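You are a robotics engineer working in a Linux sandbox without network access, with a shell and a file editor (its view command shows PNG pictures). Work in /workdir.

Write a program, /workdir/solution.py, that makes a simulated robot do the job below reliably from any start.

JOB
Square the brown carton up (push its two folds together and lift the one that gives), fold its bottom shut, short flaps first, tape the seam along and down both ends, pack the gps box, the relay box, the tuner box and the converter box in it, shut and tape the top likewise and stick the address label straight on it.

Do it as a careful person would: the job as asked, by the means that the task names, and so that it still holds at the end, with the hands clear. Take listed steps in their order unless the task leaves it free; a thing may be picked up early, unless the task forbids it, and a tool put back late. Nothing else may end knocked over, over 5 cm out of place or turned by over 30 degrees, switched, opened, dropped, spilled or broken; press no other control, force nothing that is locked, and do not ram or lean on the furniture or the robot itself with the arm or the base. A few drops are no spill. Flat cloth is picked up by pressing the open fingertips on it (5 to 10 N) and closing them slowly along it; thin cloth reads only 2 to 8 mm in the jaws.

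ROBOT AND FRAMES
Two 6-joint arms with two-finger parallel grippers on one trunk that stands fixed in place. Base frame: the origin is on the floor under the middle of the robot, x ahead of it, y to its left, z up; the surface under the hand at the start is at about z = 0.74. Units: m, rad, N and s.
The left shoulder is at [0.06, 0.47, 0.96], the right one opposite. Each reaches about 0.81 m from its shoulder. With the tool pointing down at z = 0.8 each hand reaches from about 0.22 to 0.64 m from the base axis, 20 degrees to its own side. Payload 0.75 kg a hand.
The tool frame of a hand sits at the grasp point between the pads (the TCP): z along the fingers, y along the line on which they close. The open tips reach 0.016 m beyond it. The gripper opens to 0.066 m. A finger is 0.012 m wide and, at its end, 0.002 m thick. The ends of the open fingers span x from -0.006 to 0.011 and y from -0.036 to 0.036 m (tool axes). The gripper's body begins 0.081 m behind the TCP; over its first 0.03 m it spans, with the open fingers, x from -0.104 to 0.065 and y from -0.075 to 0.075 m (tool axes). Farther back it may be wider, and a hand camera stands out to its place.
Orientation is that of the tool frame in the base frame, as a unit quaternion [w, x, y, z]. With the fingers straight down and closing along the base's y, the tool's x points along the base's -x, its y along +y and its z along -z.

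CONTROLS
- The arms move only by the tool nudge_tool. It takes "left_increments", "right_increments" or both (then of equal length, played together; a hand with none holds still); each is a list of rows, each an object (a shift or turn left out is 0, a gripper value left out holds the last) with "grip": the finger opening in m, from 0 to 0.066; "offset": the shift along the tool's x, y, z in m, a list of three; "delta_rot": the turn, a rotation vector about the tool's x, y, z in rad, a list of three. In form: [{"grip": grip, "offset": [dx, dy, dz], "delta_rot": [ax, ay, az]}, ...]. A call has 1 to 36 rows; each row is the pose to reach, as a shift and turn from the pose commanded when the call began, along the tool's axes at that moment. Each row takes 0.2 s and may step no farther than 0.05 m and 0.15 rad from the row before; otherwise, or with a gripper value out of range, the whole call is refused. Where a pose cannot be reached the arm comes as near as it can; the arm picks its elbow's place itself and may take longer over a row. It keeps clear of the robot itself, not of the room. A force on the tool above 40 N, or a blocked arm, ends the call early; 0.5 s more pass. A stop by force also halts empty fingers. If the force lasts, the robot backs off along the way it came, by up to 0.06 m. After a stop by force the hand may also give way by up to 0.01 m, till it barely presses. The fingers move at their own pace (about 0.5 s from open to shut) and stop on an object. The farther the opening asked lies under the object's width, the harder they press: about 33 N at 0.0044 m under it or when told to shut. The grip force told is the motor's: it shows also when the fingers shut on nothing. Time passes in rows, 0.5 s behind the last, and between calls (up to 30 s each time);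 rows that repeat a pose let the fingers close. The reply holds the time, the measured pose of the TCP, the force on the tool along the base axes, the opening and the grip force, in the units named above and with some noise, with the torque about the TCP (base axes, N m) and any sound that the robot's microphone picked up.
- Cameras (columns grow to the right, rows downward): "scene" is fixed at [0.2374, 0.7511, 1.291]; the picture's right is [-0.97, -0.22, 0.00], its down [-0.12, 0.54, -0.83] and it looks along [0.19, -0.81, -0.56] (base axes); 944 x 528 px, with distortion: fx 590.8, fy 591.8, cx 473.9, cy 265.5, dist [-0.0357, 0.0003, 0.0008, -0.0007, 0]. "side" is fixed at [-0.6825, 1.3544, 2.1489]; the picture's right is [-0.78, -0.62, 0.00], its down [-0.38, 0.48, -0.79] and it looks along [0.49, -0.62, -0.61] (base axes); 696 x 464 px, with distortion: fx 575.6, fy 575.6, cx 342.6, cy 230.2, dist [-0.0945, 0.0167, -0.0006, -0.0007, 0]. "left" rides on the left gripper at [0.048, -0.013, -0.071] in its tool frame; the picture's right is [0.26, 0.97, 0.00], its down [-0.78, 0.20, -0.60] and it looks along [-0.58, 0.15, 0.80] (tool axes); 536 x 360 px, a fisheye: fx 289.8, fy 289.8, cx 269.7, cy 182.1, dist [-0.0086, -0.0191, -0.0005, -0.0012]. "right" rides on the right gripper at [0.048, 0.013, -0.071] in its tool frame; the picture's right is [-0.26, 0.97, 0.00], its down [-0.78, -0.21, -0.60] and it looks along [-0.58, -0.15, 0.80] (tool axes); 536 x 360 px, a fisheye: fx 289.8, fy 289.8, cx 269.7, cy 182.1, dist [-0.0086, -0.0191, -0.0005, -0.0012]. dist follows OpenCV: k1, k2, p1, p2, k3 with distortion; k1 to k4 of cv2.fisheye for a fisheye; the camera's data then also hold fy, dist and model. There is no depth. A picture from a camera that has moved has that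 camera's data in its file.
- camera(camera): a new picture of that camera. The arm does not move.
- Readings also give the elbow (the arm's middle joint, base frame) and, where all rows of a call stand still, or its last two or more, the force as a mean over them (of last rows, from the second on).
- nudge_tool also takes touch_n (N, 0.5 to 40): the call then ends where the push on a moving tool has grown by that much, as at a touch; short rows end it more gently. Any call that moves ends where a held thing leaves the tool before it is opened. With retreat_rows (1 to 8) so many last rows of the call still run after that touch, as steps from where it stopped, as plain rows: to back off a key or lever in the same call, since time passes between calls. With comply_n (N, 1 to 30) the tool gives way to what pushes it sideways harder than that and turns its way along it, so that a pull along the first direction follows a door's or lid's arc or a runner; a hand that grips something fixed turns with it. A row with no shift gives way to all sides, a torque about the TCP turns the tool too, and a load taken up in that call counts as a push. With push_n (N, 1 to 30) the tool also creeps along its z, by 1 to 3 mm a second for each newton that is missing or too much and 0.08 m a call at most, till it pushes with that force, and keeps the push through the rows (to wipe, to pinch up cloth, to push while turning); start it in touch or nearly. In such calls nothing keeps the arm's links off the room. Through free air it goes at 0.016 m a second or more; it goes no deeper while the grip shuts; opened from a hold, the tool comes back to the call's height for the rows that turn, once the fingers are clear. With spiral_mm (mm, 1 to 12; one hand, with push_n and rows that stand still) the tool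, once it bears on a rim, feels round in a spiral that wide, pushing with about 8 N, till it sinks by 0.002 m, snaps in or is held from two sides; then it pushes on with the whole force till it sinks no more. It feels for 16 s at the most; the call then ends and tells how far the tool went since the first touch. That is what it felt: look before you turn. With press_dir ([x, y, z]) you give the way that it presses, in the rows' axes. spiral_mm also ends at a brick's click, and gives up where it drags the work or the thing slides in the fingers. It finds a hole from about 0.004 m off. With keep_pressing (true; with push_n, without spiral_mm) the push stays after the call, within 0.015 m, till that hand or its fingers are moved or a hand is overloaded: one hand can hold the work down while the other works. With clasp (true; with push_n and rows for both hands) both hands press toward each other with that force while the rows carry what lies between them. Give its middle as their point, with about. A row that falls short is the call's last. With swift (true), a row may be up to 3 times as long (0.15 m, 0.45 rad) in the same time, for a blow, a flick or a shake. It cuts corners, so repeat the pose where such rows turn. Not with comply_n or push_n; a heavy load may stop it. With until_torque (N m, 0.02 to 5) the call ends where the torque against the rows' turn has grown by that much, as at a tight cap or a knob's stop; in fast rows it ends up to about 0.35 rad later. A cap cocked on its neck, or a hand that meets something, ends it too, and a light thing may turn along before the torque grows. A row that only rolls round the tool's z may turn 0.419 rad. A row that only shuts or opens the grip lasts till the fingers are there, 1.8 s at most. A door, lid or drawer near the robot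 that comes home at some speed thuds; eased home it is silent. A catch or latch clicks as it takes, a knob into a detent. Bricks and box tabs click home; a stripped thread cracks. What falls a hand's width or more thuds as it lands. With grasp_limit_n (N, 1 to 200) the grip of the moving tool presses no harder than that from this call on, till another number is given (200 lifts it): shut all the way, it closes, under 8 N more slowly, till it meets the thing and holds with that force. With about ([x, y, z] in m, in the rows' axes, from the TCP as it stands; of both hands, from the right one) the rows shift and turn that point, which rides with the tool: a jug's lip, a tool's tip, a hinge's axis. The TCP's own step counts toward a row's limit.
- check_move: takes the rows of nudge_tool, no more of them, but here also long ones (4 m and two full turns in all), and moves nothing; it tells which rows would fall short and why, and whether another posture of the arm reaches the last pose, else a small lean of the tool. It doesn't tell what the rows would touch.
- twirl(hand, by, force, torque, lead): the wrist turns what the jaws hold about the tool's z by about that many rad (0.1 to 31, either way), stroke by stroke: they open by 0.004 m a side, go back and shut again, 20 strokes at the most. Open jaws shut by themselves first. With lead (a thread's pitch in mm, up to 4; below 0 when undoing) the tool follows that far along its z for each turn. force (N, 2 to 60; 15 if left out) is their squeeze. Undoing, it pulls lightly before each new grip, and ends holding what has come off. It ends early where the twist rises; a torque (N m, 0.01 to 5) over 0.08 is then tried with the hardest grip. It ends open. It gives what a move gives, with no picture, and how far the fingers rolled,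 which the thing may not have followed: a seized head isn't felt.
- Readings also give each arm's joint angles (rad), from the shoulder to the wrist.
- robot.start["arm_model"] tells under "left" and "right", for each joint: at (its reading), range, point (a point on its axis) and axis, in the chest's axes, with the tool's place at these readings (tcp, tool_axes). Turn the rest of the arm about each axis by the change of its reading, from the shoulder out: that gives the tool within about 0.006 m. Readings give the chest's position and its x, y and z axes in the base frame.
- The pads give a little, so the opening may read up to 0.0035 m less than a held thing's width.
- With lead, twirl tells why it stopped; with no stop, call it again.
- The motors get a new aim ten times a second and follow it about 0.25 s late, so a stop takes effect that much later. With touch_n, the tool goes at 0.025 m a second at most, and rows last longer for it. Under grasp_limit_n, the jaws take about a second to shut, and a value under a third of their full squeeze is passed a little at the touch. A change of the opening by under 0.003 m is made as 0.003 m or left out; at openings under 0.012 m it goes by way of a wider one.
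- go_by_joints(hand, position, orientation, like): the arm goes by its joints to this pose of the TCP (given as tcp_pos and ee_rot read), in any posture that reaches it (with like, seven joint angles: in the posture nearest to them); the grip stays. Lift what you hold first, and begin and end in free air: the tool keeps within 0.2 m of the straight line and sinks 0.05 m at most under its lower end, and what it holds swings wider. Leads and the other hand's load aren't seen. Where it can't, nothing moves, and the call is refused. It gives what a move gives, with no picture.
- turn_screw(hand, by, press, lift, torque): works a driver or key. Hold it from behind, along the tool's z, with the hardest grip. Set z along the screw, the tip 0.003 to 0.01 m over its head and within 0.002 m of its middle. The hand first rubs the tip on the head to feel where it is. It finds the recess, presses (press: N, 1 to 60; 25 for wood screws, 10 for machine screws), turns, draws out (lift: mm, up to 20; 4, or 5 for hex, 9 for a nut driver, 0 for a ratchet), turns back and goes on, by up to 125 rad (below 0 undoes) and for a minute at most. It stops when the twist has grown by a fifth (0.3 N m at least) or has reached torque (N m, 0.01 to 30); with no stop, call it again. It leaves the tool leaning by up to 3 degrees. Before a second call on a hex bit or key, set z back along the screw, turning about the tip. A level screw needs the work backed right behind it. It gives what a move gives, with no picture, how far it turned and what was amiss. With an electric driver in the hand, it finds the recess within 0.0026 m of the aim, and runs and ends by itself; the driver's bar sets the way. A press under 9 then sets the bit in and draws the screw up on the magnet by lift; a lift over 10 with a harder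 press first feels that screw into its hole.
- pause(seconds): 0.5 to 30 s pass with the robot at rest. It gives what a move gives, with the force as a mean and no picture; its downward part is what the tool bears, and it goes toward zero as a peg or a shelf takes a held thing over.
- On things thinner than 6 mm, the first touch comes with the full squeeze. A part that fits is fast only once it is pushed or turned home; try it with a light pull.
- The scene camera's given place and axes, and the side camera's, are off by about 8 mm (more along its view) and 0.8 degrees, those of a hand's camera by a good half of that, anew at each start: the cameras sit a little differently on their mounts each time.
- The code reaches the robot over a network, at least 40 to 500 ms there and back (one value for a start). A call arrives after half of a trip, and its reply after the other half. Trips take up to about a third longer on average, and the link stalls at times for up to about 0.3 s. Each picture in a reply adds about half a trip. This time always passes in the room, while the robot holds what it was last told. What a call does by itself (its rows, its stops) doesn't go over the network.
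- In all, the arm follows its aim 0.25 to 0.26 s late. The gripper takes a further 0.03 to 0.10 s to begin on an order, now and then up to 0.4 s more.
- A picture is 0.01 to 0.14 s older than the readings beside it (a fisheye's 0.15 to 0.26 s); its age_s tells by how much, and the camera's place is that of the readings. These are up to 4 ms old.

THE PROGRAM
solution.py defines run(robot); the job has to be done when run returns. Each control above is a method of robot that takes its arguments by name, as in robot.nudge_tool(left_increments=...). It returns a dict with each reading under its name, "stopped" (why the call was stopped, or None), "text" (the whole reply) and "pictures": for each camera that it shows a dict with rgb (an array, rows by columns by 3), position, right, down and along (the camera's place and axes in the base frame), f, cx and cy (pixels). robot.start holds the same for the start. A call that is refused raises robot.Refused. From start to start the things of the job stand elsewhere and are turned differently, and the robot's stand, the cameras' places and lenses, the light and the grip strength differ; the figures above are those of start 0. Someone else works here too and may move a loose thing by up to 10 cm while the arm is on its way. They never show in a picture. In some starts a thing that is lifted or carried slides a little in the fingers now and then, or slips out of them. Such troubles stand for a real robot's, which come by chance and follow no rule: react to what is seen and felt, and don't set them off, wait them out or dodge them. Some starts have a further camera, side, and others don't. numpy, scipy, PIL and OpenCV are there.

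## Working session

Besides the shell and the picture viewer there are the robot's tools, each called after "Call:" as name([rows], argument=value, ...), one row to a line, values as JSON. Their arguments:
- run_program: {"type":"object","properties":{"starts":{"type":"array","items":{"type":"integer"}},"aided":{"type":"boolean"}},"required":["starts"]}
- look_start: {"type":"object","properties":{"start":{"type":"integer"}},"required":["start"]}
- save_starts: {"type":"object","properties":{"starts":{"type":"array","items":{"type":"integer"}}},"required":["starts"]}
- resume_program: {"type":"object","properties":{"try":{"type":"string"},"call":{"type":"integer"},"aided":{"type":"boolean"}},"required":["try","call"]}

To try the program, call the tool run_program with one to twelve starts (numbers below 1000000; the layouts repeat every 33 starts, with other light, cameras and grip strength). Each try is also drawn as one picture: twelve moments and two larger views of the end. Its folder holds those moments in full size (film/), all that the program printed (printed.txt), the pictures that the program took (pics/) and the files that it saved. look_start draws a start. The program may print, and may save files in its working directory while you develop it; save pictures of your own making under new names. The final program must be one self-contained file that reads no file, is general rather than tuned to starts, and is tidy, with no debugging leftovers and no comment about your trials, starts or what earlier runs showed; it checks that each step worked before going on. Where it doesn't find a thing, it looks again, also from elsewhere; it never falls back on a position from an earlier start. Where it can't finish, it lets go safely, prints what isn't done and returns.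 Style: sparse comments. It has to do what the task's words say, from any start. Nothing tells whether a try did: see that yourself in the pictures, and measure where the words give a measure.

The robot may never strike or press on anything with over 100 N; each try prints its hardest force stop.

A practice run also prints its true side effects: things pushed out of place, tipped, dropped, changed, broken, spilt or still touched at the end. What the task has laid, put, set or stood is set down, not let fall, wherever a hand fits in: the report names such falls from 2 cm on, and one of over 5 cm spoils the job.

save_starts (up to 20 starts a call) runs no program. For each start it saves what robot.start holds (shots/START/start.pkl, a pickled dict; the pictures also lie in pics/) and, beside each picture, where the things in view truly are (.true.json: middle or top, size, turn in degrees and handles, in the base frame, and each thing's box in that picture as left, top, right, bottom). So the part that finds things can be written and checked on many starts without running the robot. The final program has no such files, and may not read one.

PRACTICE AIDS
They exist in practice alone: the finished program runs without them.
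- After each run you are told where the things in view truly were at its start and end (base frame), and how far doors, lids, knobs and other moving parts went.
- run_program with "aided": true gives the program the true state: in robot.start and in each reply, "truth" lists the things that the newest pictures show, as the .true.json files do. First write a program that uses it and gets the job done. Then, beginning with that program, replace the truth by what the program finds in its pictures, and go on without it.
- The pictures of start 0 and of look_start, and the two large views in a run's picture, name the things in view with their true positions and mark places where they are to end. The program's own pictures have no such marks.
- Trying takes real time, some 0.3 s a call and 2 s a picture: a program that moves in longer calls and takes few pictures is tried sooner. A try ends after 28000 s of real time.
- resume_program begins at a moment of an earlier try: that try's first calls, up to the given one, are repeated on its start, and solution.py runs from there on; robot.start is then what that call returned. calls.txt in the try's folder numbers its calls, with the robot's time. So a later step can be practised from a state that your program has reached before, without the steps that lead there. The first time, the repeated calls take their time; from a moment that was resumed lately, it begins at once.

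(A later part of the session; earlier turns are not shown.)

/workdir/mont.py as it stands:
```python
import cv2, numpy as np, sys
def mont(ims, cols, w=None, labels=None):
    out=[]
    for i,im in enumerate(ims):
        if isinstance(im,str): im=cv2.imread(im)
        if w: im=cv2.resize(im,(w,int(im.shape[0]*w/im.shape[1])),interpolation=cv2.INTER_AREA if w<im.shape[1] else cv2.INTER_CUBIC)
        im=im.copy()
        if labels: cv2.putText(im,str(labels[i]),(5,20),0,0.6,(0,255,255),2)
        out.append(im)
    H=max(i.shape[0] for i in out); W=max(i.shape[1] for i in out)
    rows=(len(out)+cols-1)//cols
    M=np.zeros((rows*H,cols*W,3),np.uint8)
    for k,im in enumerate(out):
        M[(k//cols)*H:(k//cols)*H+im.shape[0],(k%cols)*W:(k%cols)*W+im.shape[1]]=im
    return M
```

View /workdir/v/a.png

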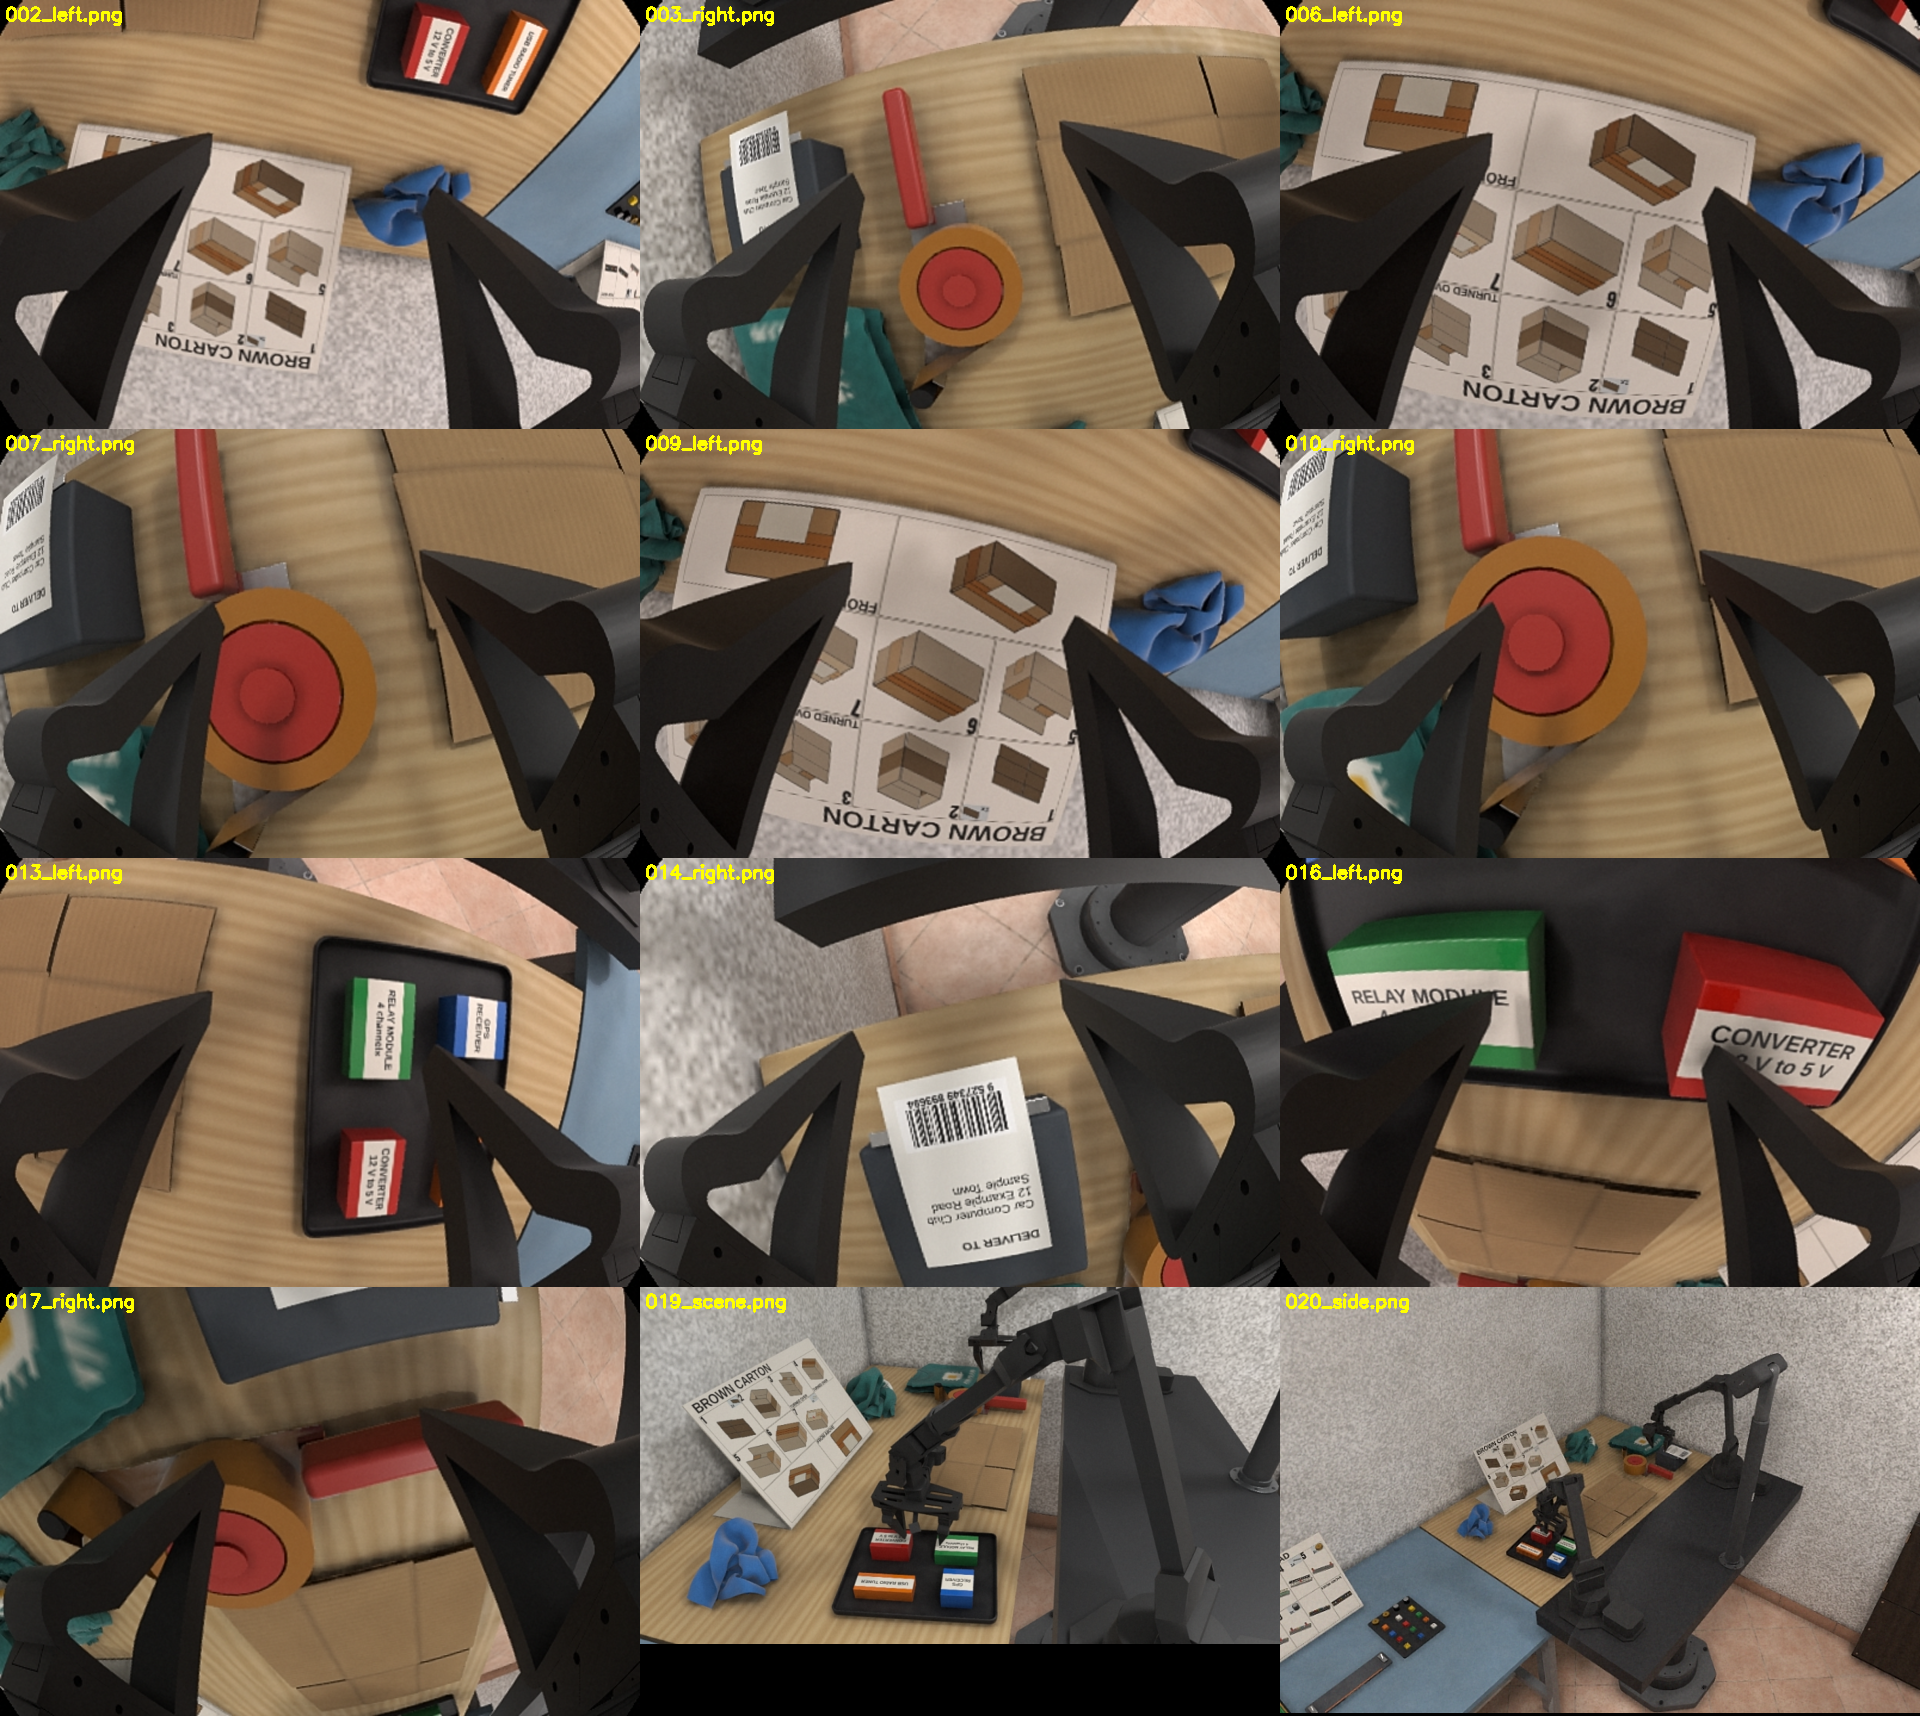

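```bash
cd /workdir
cat > kin.py <<'E'
import numpy as np, cv2
from scipy.spatial.transform import Rotation as Rot
np.set_printoptions(precision=4, suppress=True, linewidth=200)
def q2R(q): return Rot.from_quat([q[1],q[2],q[3],q[0]]).as_matrix()
def R2q(R):
    q=Rot.from_matrix(R).as_quat(); return [float(q[3]),float(q[0]),float(q[1]),float(q[2])]
def rv(v): return cv2.Rodrigues(np.asarray(v,float))[0]
def logR(R): return Rot.from_matrix(R).as_rotvec()
def rx(a): c,s=np.cos(a),np.sin(a); return np.array([[1,0,0],[0,c,-s],[0,s,c]])
def ry(a): c,s=np.cos(a),np.sin(a); return np.array([[c,0,s],[0,1,0],[-s,0,c]])
def rz(a): c,s=np.cos(a),np.sin(a); return np.array([[c,-s,0],[s,c,0],[0,0,1]])
def Rz(d): return rz(np.radians(d))
def Ry(d): return ry(np.radians(d))
def Rx(d): return rx(np.radians(d))
DOWN=np.diag([-1.,1,-1])
def A(*a): return np.array(a,float)
def unit(v): v=np.asarray(v,float); return v/np.linalg.norm(v)
def frame(z,x=None,y=None):
    z=unit(z)
    if x is not None: y=unit(np.cross(z,x)); x=np.cross(y,z)
    else: x=unit(np.cross(y,z)); y=np.cross(z,x)
    return np.column_stack([x,y,z])
SIDE={'left':-1,'right':1}
SH={'left':A(0.06,0.47,0.96),'right':A(0.06,-0.47,0.96)}
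L1=np.hypot(0.3,0.05955); PH=np.arctan2(0.05955,0.3); L2=0.3; L3=0.1997
LO=A(-3.054,-1.815,0.035,-3.054,-1.8326,-3.054); HI=A(3.054,1.2217,3.1067,3.054,2.199,3.054)
T0=ry(np.pi/2)
def fk(h,q,full=False):
    s=SIDE[h]; R=rz(s*q[0]); 
    e=SH[h]+R@A(np.sin(q[1]+PH),0,np.cos(q[1]+PH))*L1
    R3=R@ry(q[1]+q[2]-np.pi/2); w=e+R3[:,0]*L2
    R6=R3@rx(s*q[3])@ry(q[4])@rx(s*q[5])
    p=w+R6[:,0]*L3
    return (p,R6@T0,e,w) if full else (p,R6@T0)
def ik(h,p,R,flip=False):
    s=SIDE[h]; w=p-R[:,2]*L3-SH[h]; r=np.hypot(w[0],w[1]); d=np.hypot(r,w[2])
    if d>L1+L2-1e-4: return None
    yaw=np.arctan2(w[1],w[0])
    a=np.arccos(np.clip((L1*L1+d*d-L2*L2)/(2*L1*d),-1,1)); b=np.arccos(np.clip((L1*L1+L2*L2-d*d)/(2*L1*L2),-1,1))
    q1=np.pi/2-np.arctan2(w[2],r)-a-PH; q2=np.pi-b+PH
    M=(rz(yaw)@ry(q1+q2-np.pi/2)).T@R@T0.T
    g=-1 if flip else 1
    q4=g*np.arccos(np.clip(M[0,0],-1,1)); q3=np.arctan2(g*M[1,0],-g*M[2,0]); q5=np.arctan2(g*M[0,1],g*M[0,2])
    return A(s*yaw,q1,q2,s*q3,q4,s*q5)
def margin(q): return -1 if q is None else float(np.min(np.minimum(q-LO,HI-q)))
def q6(r,h): j=r[h+'_joint angles']; return A(j[0],j[1],j[3],j[4],j[5],j[6])
E
python3 -c "
from kin import *
import pickle
for i in range(0,33,4):
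  s=pickle.load(open(f'shots/{i}/start.pkl','rb'))
  for h in SIDE:
    m=s['arm_model'][h]; q=np.delete(m['at'],2); p,R=fk(h,q)
    print(i,h,(p-np.array(m['tcp'])-A(0,0,.96))*1e3,np.degrees(logR(R@np.array(m['tool_axes']))),ik(h,p,R)-q, s[h+'_tcp_pos'],s['chest position'])
"
```

```text
0 left [-0.0313 -0.0398  0.0493] [ 0.0014  0.0457 -0.0527] [-0. -0.  0. -0.  0. -0.] [0.3767, 0.1801, 1.0009] [-0.0, 0.0001, 0.9599]
0 right [-0.1017 -0.017   0.0635] [0.001  0.0471 0.0423] [ 0.  0.  0. -0. -0.  0.] [0.2828, -0.0536, 1.0303] [-0.0, 0.0001, 0.9599]
4 left [-0.0762  0.0371  0.0266] [-0.0021  0.0482 -0.0438] [ 0. -0.  0. -0.  0.  0.] [0.3901, 0.238, 1.0005] [0.0, -0.0, 0.9599]
4 right [-0.0656  0.0465  0.0316] [-0.005   0.0456  0.0386] [ 0.  0. -0. -0.  0.  0.] [0.2821, -0.0606, 1.0752] [0.0, -0.0, 0.9599]
8 left [-0.0975 -0.0124  0.0113] [ 0.004   0.0505 -0.0414] [-0. -0.  0. -0. -0.  0.] [0.3835, 0.3096, 1.0722] [0.0001, -0.0002, 0.9601]
8 right [-0.0433 -0.0736  0.0779] [-0.0005  0.0505  0.0479] [ 0.  0.  0. -0. -0.  0.] [0.3473, -0.0577, 1.0171] [0.0001, -0.0002, 0.9601]
12 left [-0.0784  0.0313  0.0853] [ 0.0011  0.0441 -0.0478] [ 0.  0. -0.  0.  0.  0.] [0.3758, 0.268, 1.0599] [-0.0001, 0.0, 0.96]
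12 right [-0.0798 -0.0225  0.0837] [-0.005   0.0518  0.0425] [ 0. -0.  0. -0.  0.  0.] [0.3432, -0.0784, 1.0117] [-0.0001, 0.0, 0.96]
16 left [-0.1087 -0.0167  0.0707] [-0.0007  0.0439 -0.0472] [-0. -0.  0. -0. -0. -0.] [0.3437, 0.3381, 0.9884] [0.0, 0.0002, 0.9599]
16 right [-0.1284  0.0499  0.0546] [-0.0009  0.0442  0.0455] [ 0.  0. -0. -0.  0. -0.] [0.3439, -0.0755, 1.0255] [0.0, 0.0002, 0.9599]
20 left [-0.0429 -0.0117  0.049 ] [-0.004   0.0429 -0.044 ] [ 0.  0. -0.  0.  0.  0.] [0.3706, 0.3134, 1.0638] [-0.0001, -0.0, 0.96]
20 right [-0.1049 -0.0144  0.0587] [0.0045 0.0426 0.0468] [ 0. -0.  0.  0. -0.  0.] [0.281, -0.0642, 1.043] [-0.0001, -0.0, 0.96]
24 left [-0.0391  0.0556  0.1171] [-0.0037  0.0431 -0.0395] [ 0. -0.  0.  0. -0. -0.] [0.3426, 0.2394, 1.0701] [-0.0001, -0.0001, 0.96]
24 right [-0.0244  0.0177  0.0988] [0.0028 0.0402 0.0433] [ 0.  0. -0.  0.  0.  0.] [0.3502, -0.043, 1.018] [-0.0001, -0.0001, 0.96]
28 left [-0.0767 -0.0346  0.0895] [-0.0006  0.0438 -0.0498] [-0.  0. -0.  0.  0.  0.] [0.4339, 0.3035, 1.0211] [-0.0001, 0.0001, 0.9599]
28 right [-0.0283  0.0128 -0.0606] [-0.0055  0.048   0.0409] [-0. -0.  0.  0.  0. -0.] [0.3384, -0.0967, 1.0213] [-0.0001, 0.0001, 0.9599]
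32 left [-0.0086  0.0252  0.007 ] [ 0.0038  0.0433 -0.0527] [ 0.  0.  0. -0. -0.  0.] [0.4147, 0.3235, 1.0315] [-0.0001, -0.0, 0.9601]
32 right [-0.0697 -0.0433 -0.0151] [-0.0027  0.0438  0.0398] [ 0. -0.  0.  0.  0.  0.] [0.348, -0.0562, 0.9904] [-0.0001, -0.0, 0.9601]
```

```bash
cd /workdir; cat > lib0.py <<'E'
CAMP={'left':A(0.048,-0.013,-0.071),'right':A(0.048,0.013,-0.071)}
CAMA={'left':unit([-0.58,0.15,0.80]),'right':unit([-0.58,-0.15,0.80])}
def aim(h,target,dist,R):
    return np.asarray(target)-R@(CAMP[h]+CAMA[h]*dist),R
class Bot:
    def __init__(s,robot):
        s.r=robot; s.last=robot.start
        s.cmd={h:s.meas(h) for h in ('left','right')}
    def meas(s,h): return np.array(s.last[h+'_tcp_pos']), q2R(s.last[h+'_ee_rot'])
    def play(s,path,verbose=True,**opts):
        N=max(len(v) for v in path.values())
        for h in path:
            path[h]=path[h]+[path[h][-1]]*(N-len(path[h]))
            m=[max(margin(ik(h,p,R,f)) for f in (0,1)) for p,R,g in path[h]]
            if min(m)<0: print('UNREACHABLE',h,int(np.argmin(m)),len(m),path[h][int(np.argmin(m))][0]); return None
        for a in range(0,N,36):
            kw=dict(opts)
            for h in path:
                p0,R0=s.cmd[h]; rows=[]
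                for p,R,g in path[h][a:a+36]:
                    row={'offset':(R0.T@(p-p0)).tolist(),'delta_rot':logR(R0.T@R).tolist()}
                    if g is not None: row['grip']=float(g)
                    rows.append(row)
                kw[h+'_increments']=rows
                s.cmd[h]=(p,R)
            s.last=s.r.nudge_tool(**kw)
            extra={k:v for k,v in s.last.items() if k not in s.r.start and 'allow a turn' not in k}
            if extra: print('EXTRA',extra)
            if s.last['stopped']:
                print('STOPPED',s.last['stopped'])
                for h in path: s.cmd[h]=s.meas(h)
                break
        if verbose:
            for h in path: s.show(h)
        return s.last
    def show(s,h):
        p,R=s.meas(h); pc,Rc=s.cmd[h]
        print(h,'t',s.last['t'],'p',p,'err',((p-pc)*1000).round(1),'rerr',np.degrees(logR(R@Rc.T)).round(1),'F',s.last[h+'_ft_force'],'w',s.last[h+'_gripper_width'])
    def move(s,step=0.03,rstep=0.12,hold=1,verbose=True,opts={},**tg):
        n=1
        for h,(p,R,*g) in tg.items():
            p0,R0=s.cmd[h]
            n=max(n,int(np.ceil(np.linalg.norm(p-p0)/step)),int(np.ceil(np.linalg.norm(logR(R0.T@R))/rstep)))
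        path={h:[] for h in tg}
        for h,(p,R,*g) in tg.items():
            p0,R0=s.cmd[h]; w=logR(R0.T@R)
            for i in list(range(1,n+1))+[n]*hold: path[h].append((p0+(p-p0)*i/n,R0@rv(w*i/n),g[0] if g else None))
        return s.play(path,verbose,**opts)
    def cam(s,*names):
        for n in names: r=s.r.camera(camera=n)
        return r
    def carton(s,r=None):
        T=(r or s.last).get('truth',[])
        print('   ',' '.join('%s=%s'%(''.join(w[0] for w in t['name'].split()[2:]) if 'back' not in t['name'] else 'k'+''.join(w[0] for w in t['name'].split()[3:]),t['now']) for t in sorted(T,key=lambda t:t['name']) if 'now' in t),[(t['centre'],t['yaw'],t['tilt']) for t in T if t['name']=='brown carton'])
E
cat kin.py lib0.py > solution.py; cat >> solution.py <<'E'
def run(robot):
    b=Bot(robot)
    L,Rr='left','right'
    b.move(left=(A(0.45,0.15,1.0),Rz(-20)@Ry(-20)@DOWN,0.066),right=(A(0.42,-0.33,0.98),Ry(20)@DOWN))
    b.move(left=aim(L,[0.70,0.02,0.84],0.17,Rz(-20)@Ry(-30)@DOWN),right=aim(Rr,[0.56,-0.38,0.77],0.2,Ry(10)@DOWN)); b.cam(L,Rr)
    b.move(left=aim(L,[0.68,-0.08,0.79],0.17,Rz(-25)@Ry(-30)@DOWN),right=aim(Rr,[0.56,-0.38,0.77],0.18,Ry(-10)@DOWN)); b.cam(L,Rr)
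    b.move(left=aim(L,[0.74,0.05,0.92],0.17,Rz(-20)@Ry(-35)@DOWN),right=aim(Rr,[0.56,-0.38,0.77],0.18,Rz(-90)@Ry(0)@DOWN)); b.cam(L,Rr)
    b.move(left=aim(L,[0.74,-0.07,0.92],0.19,Rz(-30)@Ry(-35)@DOWN),right=aim(Rr,[0.56,-0.38,0.77],0.2,Rz(-90)@Ry(-25)@DOWN)); b.cam(L,Rr)
    b.move(left=(A(0.4,0.15,0.95),DOWN),right=aim(Rr,[0.42,-0.38,0.77],0.18,Rz(-90)@Ry(-20)@DOWN)); b.cam(Rr)
    b.move(left=aim(L,[0.41,0.09,0.745],0.16,Rz(-90)@Ry(-25)@DOWN),right=aim(Rr,[0.32,-0.53,0.81],0.18,Rz(-90)@Ry(-35)@DOWN)); b.cam(L,Rr)
    b.move(right=aim(Rr,[0.42,-0.38,0.77],0.22,Rz(0)@Ry(0)@DOWN)); b.cam(Rr)
    b.move(right=aim(Rr,[0.42,-0.38,0.77],0.2,Rz(0)@Ry(-25)@DOWN)); b.cam(Rr)
    b.move(right=aim(Rr,[0.55,-0.38,0.77],0.2,Rz(90)@Ry(-10)@DOWN)); b.cam(Rr)
    b.move(right=aim(Rr,[0.56,-0.38,0.77],0.2,Rz(150)@Ry(-0)@DOWN)); b.cam(Rr)
E
cat > pv.py <<'E'
import sys,glob,os
from mont import *
# usage: pv.py [run|-] first last cols width
run=sys.argv[1] if len(sys.argv)>1 and sys.argv[1]!='-' else sorted(glob.glob('runs/*'))[-1]
if not run.startswith('runs'): run=sorted(glob.glob('runs/%s*'%run))[-1]
f=sorted(glob.glob(run+'/pics/*.png')); f=[x for x in f if '/000_' not in x]
if len(sys.argv)>6: f=[x for x in f if any(k in x.split('/')[-1] for k in sys.argv[6].split(','))]
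a=int(sys.argv[2]) if len(sys.argv)>2 else 0; b=int(sys.argv[3]) if len(sys.argv)>3 else 12
c=int(sys.argv[4]) if len(sys.argv)>4 else 3; w=int(sys.argv[5]) if len(sys.argv)>5 else 536
print(run,len(f)); f=f[a:b]
cv2.imwrite('v/a.png',mont(f,c,w,[x.split('/')[-1][:-4] for x in f]))
E
```

```text
(no output)
```

Call:
run_program(starts=[0])

```text
start 0: the program ran to its end; ended at 28 s after 22 calls; force stops 0; side effects: none; picture: runs/004_start0/film.png
truly, at the start (base frame, m): brown carton middle [0.408, -0.013, 0.742], turned -90.0 degrees; gps box middle [0.335, 0.333, 0.76], turned -81.0 degrees; brown carton inside top [0.363, -0.013, 0.818], turned -90.0 degrees; relay box middle [0.357, 0.245, 0.757], turned -81.0 degrees; tuner box middle [0.456, 0.355, 0.756], turned -81.0 degrees; converter box middle [0.477, 0.264, 0.762], turned -81.0 degrees; address label middle [0.342, -0.528, 0.815], turned -90.0 degrees; black order tray middle [0.409, 0.299, 0.747], turned -81.0 degrees; brown carton front bottom flap middle [0.319, -0.013, 0.742], turned to 0.0 degrees (shut 90.0, open 0.0); brown carton left wall middle [0.408, 0.022, 0.748], turned to 2.0 degrees (shut 90.0, open 0.0); brown carton left bottom flap middle [0.323, 0.022, 0.748], turned to 0.0 degrees (shut 90.0, open 0.0); brown carton back bottom flap middle [0.319, -0.163, 0.751], turned to 0.0 degrees (shut 90.0, open 0.0); brown carton left top flap middle [0.493, 0.022, 0.748], turned to 0.0 degrees (shut 90.0, open 0.0); brown carton back wall middle [0.408, -0.163, 0.751], turned to 178.0 degrees (shut 90.0, open 0.0); brown carton front top flap middle [0.497, -0.013, 0.742], turned to 0.0 degrees (shut 90.0, open 0.0); brown carton back top flap middle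 [0.497, -0.163, 0.751], turned to 0.0 degrees (shut 90.0, open 0.0)
truly, at the end (base frame, m): brown carton middle [0.408, -0.013, 0.742], turned -90.0 degrees; gps box middle [0.335, 0.333, 0.76], turned -81.0 degrees; brown carton inside top [0.363, -0.013, 0.818], turned -90.0 degrees; relay box middle [0.357, 0.245, 0.757], turned -81.0 degrees; tuner box middle [0.456, 0.355, 0.756], turned -81.0 degrees; converter box middle [0.477, 0.264, 0.762], turned -81.0 degrees; address label middle [0.342, -0.528, 0.815], turned -90.0 degrees; brown carton left wall middle [0.408, 0.022, 0.748], turned to 2.0 degrees (shut 90.0, open 0.0); brown carton left bottom flap middle [0.323, 0.022, 0.748], turned to 0.0 degrees (shut 90.0, open 0.0); black order tray middle [0.409, 0.299, 0.747], turned -81.0 degrees; folded teal t-shirt middle [0.593, -0.561, 0.771], turned -89.0 degrees; folded teal t-shirt middle [0.601, -0.556, 0.75], turned -91.0 degrees; brown carton left top flap middle [0.493, 0.022, 0.748], turned to 0.0 degrees (shut 90.0, open 0.0); red tape gun middle [0.438, -0.378, 0.769], turned 0.0 degrees; brown carton front bottom flap middle [0.319, -0.013, 0.742], turned to 0.0 degrees (shut 90.0, open 0.0); brown carton front top flap middle [0.497, -0.013, 0.742], turned to 0.0 degrees (shut 90.0, open 0.0)
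truly, parts that move: brown carton front bottom flap turns from 90 (shut) to 0 (open) degrees: 0 at the start, 0 to 0 on the way, 0 at the end; brown carton left wall turns from 90 (shut) to 0 (open) degrees: 2 at the start, 2 to 2 on the way, 2 at the end; brown carton left bottom flap turns from 90 (shut) to 0 (open) degrees: 0 at the start, 0 to 0 on the way, 0 at the end; brown carton back bottom flap turns from 90 (shut) to 0 (open) degrees: 0 at the start, 0 to 0 on the way, 0 at the end; brown carton left top flap turns from 90 (shut) to 0 (open) degrees: 0 at the start, 0 to 0 on the way, 0 at the end; brown carton back wall turns from 90 (shut) to 0 (open) degrees: 178 at the start, 178 to 178 on the way, 178 at the end; brown carton front top flap turns from 90 (shut) to 0 (open) degrees: 0 at the start, 0 to 0 on the way, 0 at the end; brown carton back top flap turns from 90 (shut) to 0 (open) degrees: 0 at the start, 0 to 0 on the way, 0 at the end
left t 3.1 p [0.4479 0.1494 1.0018] err [-2.1 -0.6  1.8] rerr [-0.1  0.2 -0. ] F [-0.3, 1.8, 0.9] w 0.0659
right t 3.1 p [ 0.4177 -0.3327  0.98  ] err [-2.3 -2.7  0. ] rerr [ 0.8  0.4 -0. ] F [-4.7, -1.5, -1.3] w 0.0659
UNREACHABLE left 7 10 [0.6046 0.0472 0.8854]
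UNREACHABLE left 7 12 [ 0.5631 -0.002   0.8698]
UNREACHABLE left 11 15 [0.6314 0.0773 0.9522]
UNREACHABLE left 9 16 [0.5819 0.0269 0.9671]
left t 9.7 p [0.4009 0.1512 0.9518] err [0.9 1.2 1.8] rerr [ 0.2 -0.3 -0.1] F [-1.4, 2.3, -0.1] w 0.0659
right t 9.7 p [ 0.4309 -0.3013  0.8213] err [-3.1  0.7  1.9] rerr [ 0.9  0.6 -0.1] F [-3.3, -2.7, 1.3] w 0.0659
left t 13.7 p [0.3994 0.1504 0.7837] err [ 0.4 -4.4  5.9] rerr [-0.5 -0.6 -0.4] F [-0.1, -0.5, 1.7] w 0.0659
right t 13.7 p [ 0.3341 -0.4371  0.8342] err [ 0.1  4.7 -3.3] rerr [ 0.9  0.4 -0.1] F [3.2, 1.5, -1.3] w 0.0659
right t 18.1 p [ 0.3372 -0.3585  0.8741] err [-3.1  1.5 -1. ] rerr [0.8 0.2 0.1] F [-2.7, -0.6, -1.5] w 0.0659
right t 20.3 p [ 0.324  -0.3602  0.8262] err [3.3 2.8 4.2] rerr [ 0.9 -0.5 -0.3] F [1.4, 0.5, 0.8] w 0.0659
right t 24.3 p [ 0.5301 -0.4582  0.8423] err [-2.9  4.3 -3.6] rerr [ 1.   0.5 -0. ] F [-4.7, 0.2, 0.7] w 0.0659
right t 27.4 p [ 0.6079 -0.4277  0.8548] err [-2.5  1.1 -4.3] rerr [ 0.8  0.5 -0.4] F [-7.6, -0.8, 0.4] w 0.0659
```

```bash
cd /workdir; python3 pv.py - 8 15 3 640
```

```text
runs/004_start0 15
```

View /workdir/v/a.png

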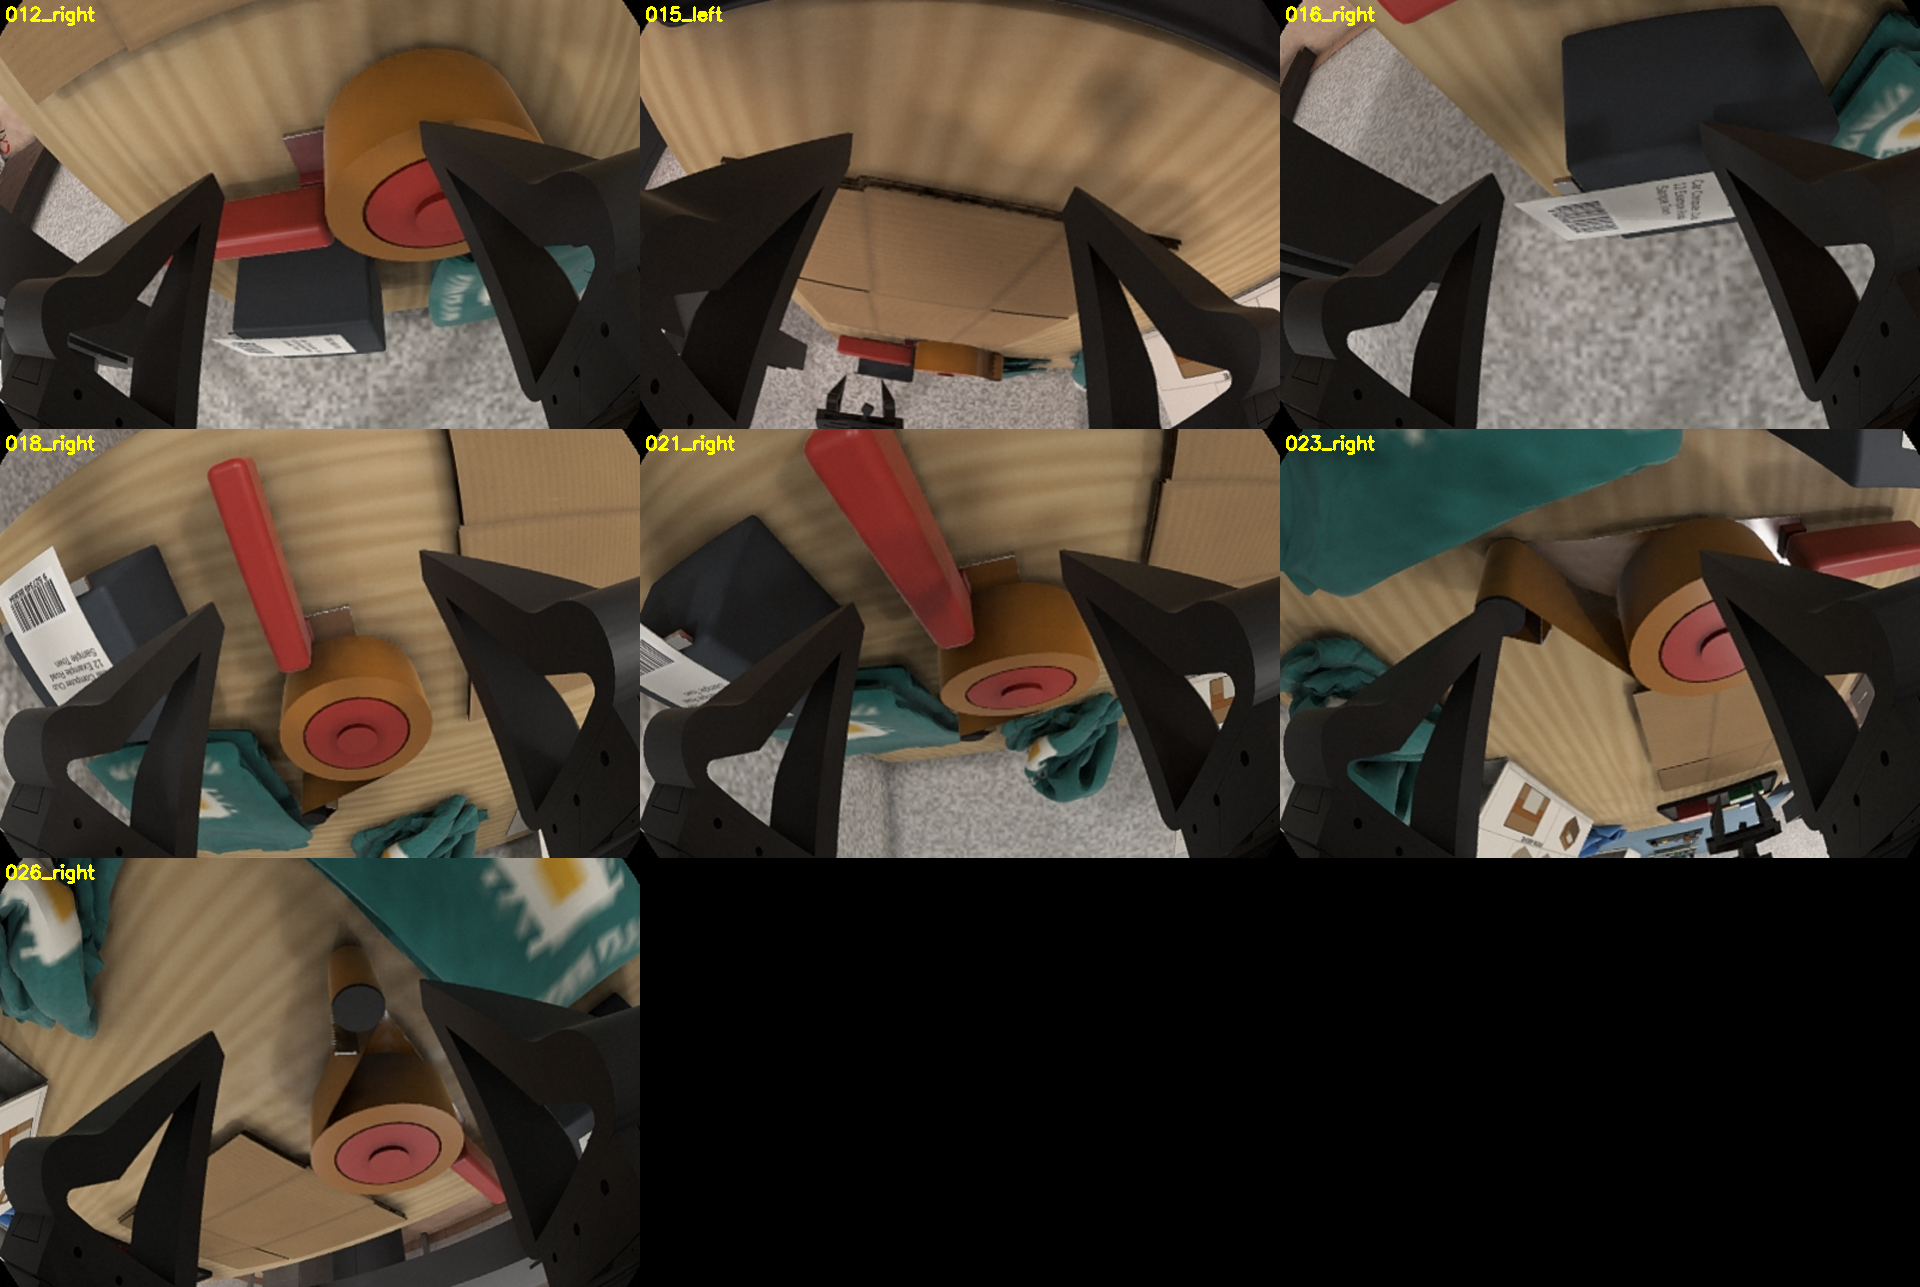

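```bash
cd /workdir; cat kin.py lib0.py > solution.py; cat >> solution.py <<'E'
def run(robot):
    b=Bot(robot)
    L,Rr='left','right'
    def both(l,r):
        if l: b.move(left=l); b.cam(L)
        if r: b.move(right=r); b.cam(Rr)
    b.move(left=(A(0.45,0.15,1.0),Rz(-20)@Ry(-20)@DOWN,0.066),right=(A(0.42,-0.33,0.98),Ry(20)@DOWN))
    both((A(0.56,0.04,0.93),Rz(-30)@Ry(-35)@DOWN),aim(Rr,[0.54,-0.39,0.79],0.14,Ry(15)@DOWN))
    both((A(0.56,-0.03,0.90),Rz(-45)@Ry(-45)@DOWN),aim(Rr,[0.54,-0.39,0.79],0.14,Rz(-90)@Ry(25)@DOWN))
    both((A(0.58,0.03,0.98),Rz(-30)@Ry(-40)@DOWN),aim(Rr,[0.54,-0.39,0.77],0.15,Rz(-90)@Ry(-10)@DOWN))
    both((A(0.6,0.0,0.99),Rz(-35)@Ry(-45)@DOWN),aim(Rr,[0.54,-0.39,0.77],0.16,Rz(-120)@Ry(-10)@DOWN))
    both((A(0.55,0.05,0.86),Rz(-35)@Ry(-40)@DOWN),None)
    b.move(right=(A(0.42,-0.33,0.98),Ry(20)@DOWN))
    both(None,aim(Rr,[0.48,-0.38,0.79],0.2,Ry(30)@DOWN))
    both(None,aim(Rr,[0.38,-0.38,0.79],0.2,Ry(30)@DOWN))
    both(None,aim(Rr,[0.54,-0.39,0.79],0.14,Rz(90)@Ry(25)@DOWN))
E
python3 - <<'E'
exec(open('/workdir/solution.py').read())
class F:
    start={'left_tcp_pos':[0.3767,0.1801,1.0009],'left_ee_rot':[0,0,1,0],'right_tcp_pos':[0.28,-0.05,1.03],'right_ee_rot':[0,0,1,0],'stopped':None}
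    def nudge_tool(s,**k): return s.start
    def camera(s,**k): return s.start
Bot.show=lambda s,h: print(h,s.cmd[h][0])
run(F())
E
```

```text
left [0.45 0.15 1.  ]
right [ 0.42 -0.33  0.98]
left [0.56 0.04 0.93]
right [ 0.5185 -0.382   0.8383]
left [ 0.56 -0.03  0.9 ]
right [ 0.548  -0.3772  0.8413]
left [0.58 0.03 0.98]
right [ 0.5495 -0.343   0.8115]
left [0.6  0.   0.99]
right [ 0.5766 -0.3487  0.8184]
left [0.55 0.05 0.86]
right [ 0.42 -0.33  0.98]
right [ 0.4656 -0.363   0.9012]
right [ 0.3656 -0.363   0.9012]
right [ 0.532  -0.4028  0.8413]
```

Call:
run_program(starts=[0])

```text
start 0: the program ran to its end; ended at 38 s after 26 calls; force stops 0; side effects: none; picture: runs/005_start0/film.png
truly, at the start (base frame, m): brown carton middle [0.408, -0.013, 0.742], turned -90.0 degrees; gps box middle [0.335, 0.333, 0.76], turned -81.0 degrees; brown carton inside top [0.363, -0.013, 0.818], turned -90.0 degrees; relay box middle [0.357, 0.245, 0.757], turned -81.0 degrees; tuner box middle [0.456, 0.355, 0.756], turned -81.0 degrees; converter box middle [0.477, 0.264, 0.762], turned -81.0 degrees; address label middle [0.342, -0.528, 0.815], turned -90.0 degrees; black order tray middle [0.409, 0.299, 0.747], turned -81.0 degrees; brown carton front bottom flap middle [0.319, -0.013, 0.742], turned to 0.0 degrees (shut 90.0, open 0.0); brown carton left wall middle [0.408, 0.022, 0.748], turned to 2.0 degrees (shut 90.0, open 0.0); brown carton left bottom flap middle [0.323, 0.022, 0.748], turned to 0.0 degrees (shut 90.0, open 0.0); brown carton back bottom flap middle [0.319, -0.163, 0.751], turned to 0.0 degrees (shut 90.0, open 0.0); brown carton left top flap middle [0.493, 0.022, 0.748], turned to 0.0 degrees (shut 90.0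, open 0.0); brown carton back wall middle [0.408, -0.163, 0.751], turned to 178.0 degrees (shut 90.0, open 0.0); brown carton front top flap middle [0.497, -0.013, 0.742], turned to 0.0 degrees (shut 90.0, open 0.0); brown carton back top flap middle [0.497, -0.163, 0.751], turned to 0.0 degrees (shut 90.0, open 0.0)
truly, at the end (base frame, m): brown carton middle [0.408, -0.013, 0.742], turned -90.0 degrees; gps box middle [0.335, 0.333, 0.76], turned -81.0 degrees; brown carton inside top [0.363, -0.013, 0.818], turned -90.0 degrees; relay box middle [0.357, 0.245, 0.757], turned -81.0 degrees; tuner box middle [0.456, 0.355, 0.756], turned -81.0 degrees; converter box middle [0.477, 0.264, 0.762], turned -81.0 degrees; address label middle [0.342, -0.528, 0.815], turned -90.0 degrees; red tape gun middle [0.438, -0.378, 0.769], turned 0.0 degrees; brown carton left top flap middle [0.493, 0.022, 0.748], turned to 0.0 degrees (shut 90.0, open 0.0); brown carton front top flap middle [0.497, -0.013, 0.742], turned to 0.0 degrees (shut 90.0, open 0.0); brown carton left wall middle [0.408, 0.022, 0.748], turned to 2.0 degrees (shut 90.0, open 0.0); folded teal t-shirt middle [0.593, -0.561, 0.771], turned -89.0 degrees; folded teal t-shirt middle [0.601, -0.556, 0.75], turned -91.0 degrees; label feeder middle [0.368, -0.528, 0.777], turned -90.0 degrees; brown carton right top flap middle [0.493, -0.198, 0.744], turned to -0.0 degrees (shut 90.0, open 0.0); brown carton back top flap middle [0.497, -0.163, 0.751], turned to 0.0 degrees (shut 90.0, open 0.0)
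truly, parts that move: brown carton front bottom flap turns from 90 (shut) to 0 (open) degrees: 0 at the start, 0 to 0 on the way, 0 at the end; brown carton left wall turns from 90 (shut) to 0 (open) degrees: 2 at the start, 2 to 2 on the way, 2 at the end; brown carton left bottom flap turns from 90 (shut) to 0 (open) degrees: 0 at the start, 0 to 0 on the way, 0 at the end; brown carton back bottom flap turns from 90 (shut) to 0 (open) degrees: 0 at the start, 0 to 0 on the way, 0 at the end; brown carton left top flap turns from 90 (shut) to 0 (open) degrees: 0 at the start, 0 to 0 on the way, 0 at the end; brown carton back wall turns from 90 (shut) to 0 (open) degrees: 178 at the start, 178 to 178 on the way, 178 at the end; brown carton front top flap turns from 90 (shut) to 0 (open) degrees: 0 at the start, 0 to 0 on the way, 0 at the end; brown carton back top flap turns from 90 (shut) to 0 (open) degrees: 0 at the start, 0 to 0 on the way, 0 at the end
left t 3.1 p [0.4479 0.1494 1.0018] err [-2.1 -0.6  1.8] rerr [-0.1  0.2 -0. ] F [-0.3, 1.8, 0.9] w 0.0659
right t 3.1 p [ 0.4177 -0.3327  0.98  ] err [-2.3 -2.7  0. ] rerr [ 0.8  0.4 -0. ] F [-4.7, -1.5, -1.3] w 0.0659
left t 5.2 p [0.5618 0.0416 0.9306] err [1.8 1.6 0.6] rerr [0.4 0.5 0.2] F [-5.3, 4.6, 0.1] w 0.0659
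right t 7.9 p [ 0.5143 -0.3804  0.8373] err [-4.2  1.6 -1. ] rerr [ 0.9  1.1 -0.2] F [-6.0, -1.5, 1.2] w 0.0659
left t 9.7 p [ 0.5602 -0.0282  0.9001] err [0.2 1.8 0.1] rerr [0.7 0.5 0.3] F [-4.7, 5.2, 1.0] w 0.0659
right t 13.8 p [ 0.5443 -0.3726  0.8288] err [ -3.7   4.6 -12.5] rerr [0.8 1.4 0.3] F [4.2, 0.4, -1.7] w 0.0659
left t 15.8 p [0.5773 0.0293 0.9587] err [ -2.7  -0.7 -21.3] rerr [ 1.2  1.7 -0.2] F [1.4, -0.9, -1.8] w 0.0659
right t 18.3 p [ 0.5473 -0.3396  0.8114] err [-2.2  3.4 -0.1] rerr [ 1.2  0.5 -0. ] F [-5.6, -1.5, 0.4] w 0.0659
left t 20.0 p [0.5979 0.0003 0.9896] err [-2.1  0.3 -0.4] rerr [0.3 0.3 0.1] F [-6.2, 5.3, -1.2] w 0.0659
right t 22.3 p [ 0.5735 -0.3456  0.817 ] err [-3.1  3.1 -1.4] rerr [0.7 0.6 0.3] F [-6.4, -1.1, 0.4] w 0.0659
left t 24.6 p [0.5477 0.0513 0.8445] err [ -2.3   1.3 -15.5] rerr [ 1.1  1.2 -0.1] F [5.6, -5.1, -2.5] w 0.0659
right t 29.4 p [ 0.4206 -0.3302  0.9733] err [ 0.6 -0.2 -6.7] rerr [ 0.3  1.  -0.4] F [2.7, 2.2, -0.8] w 0.0659
right t 31.2 p [ 0.4639 -0.3615  0.8998] err [-1.7  1.5 -1.4] rerr [ 0.8  0.3 -0.1] F [-5.2, -1.8, -0.6] w 0.0659
right t 33.3 p [ 0.366  -0.3625  0.8953] err [ 0.4  0.5 -5.9] rerr [0.5 1.  0.2] F [4.1, 0.9, -0.9] w 0.0659
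right t 37.3 p [ 0.5278 -0.3995  0.8398] err [-4.2  3.3 -1.5] rerr [ 0.9  0.8 -0.4] F [-5.8, -1.4, 2.3] w 0.0659
```

```bash
cd /workdir; python3 pv.py - 0 15 3 640
```

```text
runs/005_start0 12
```

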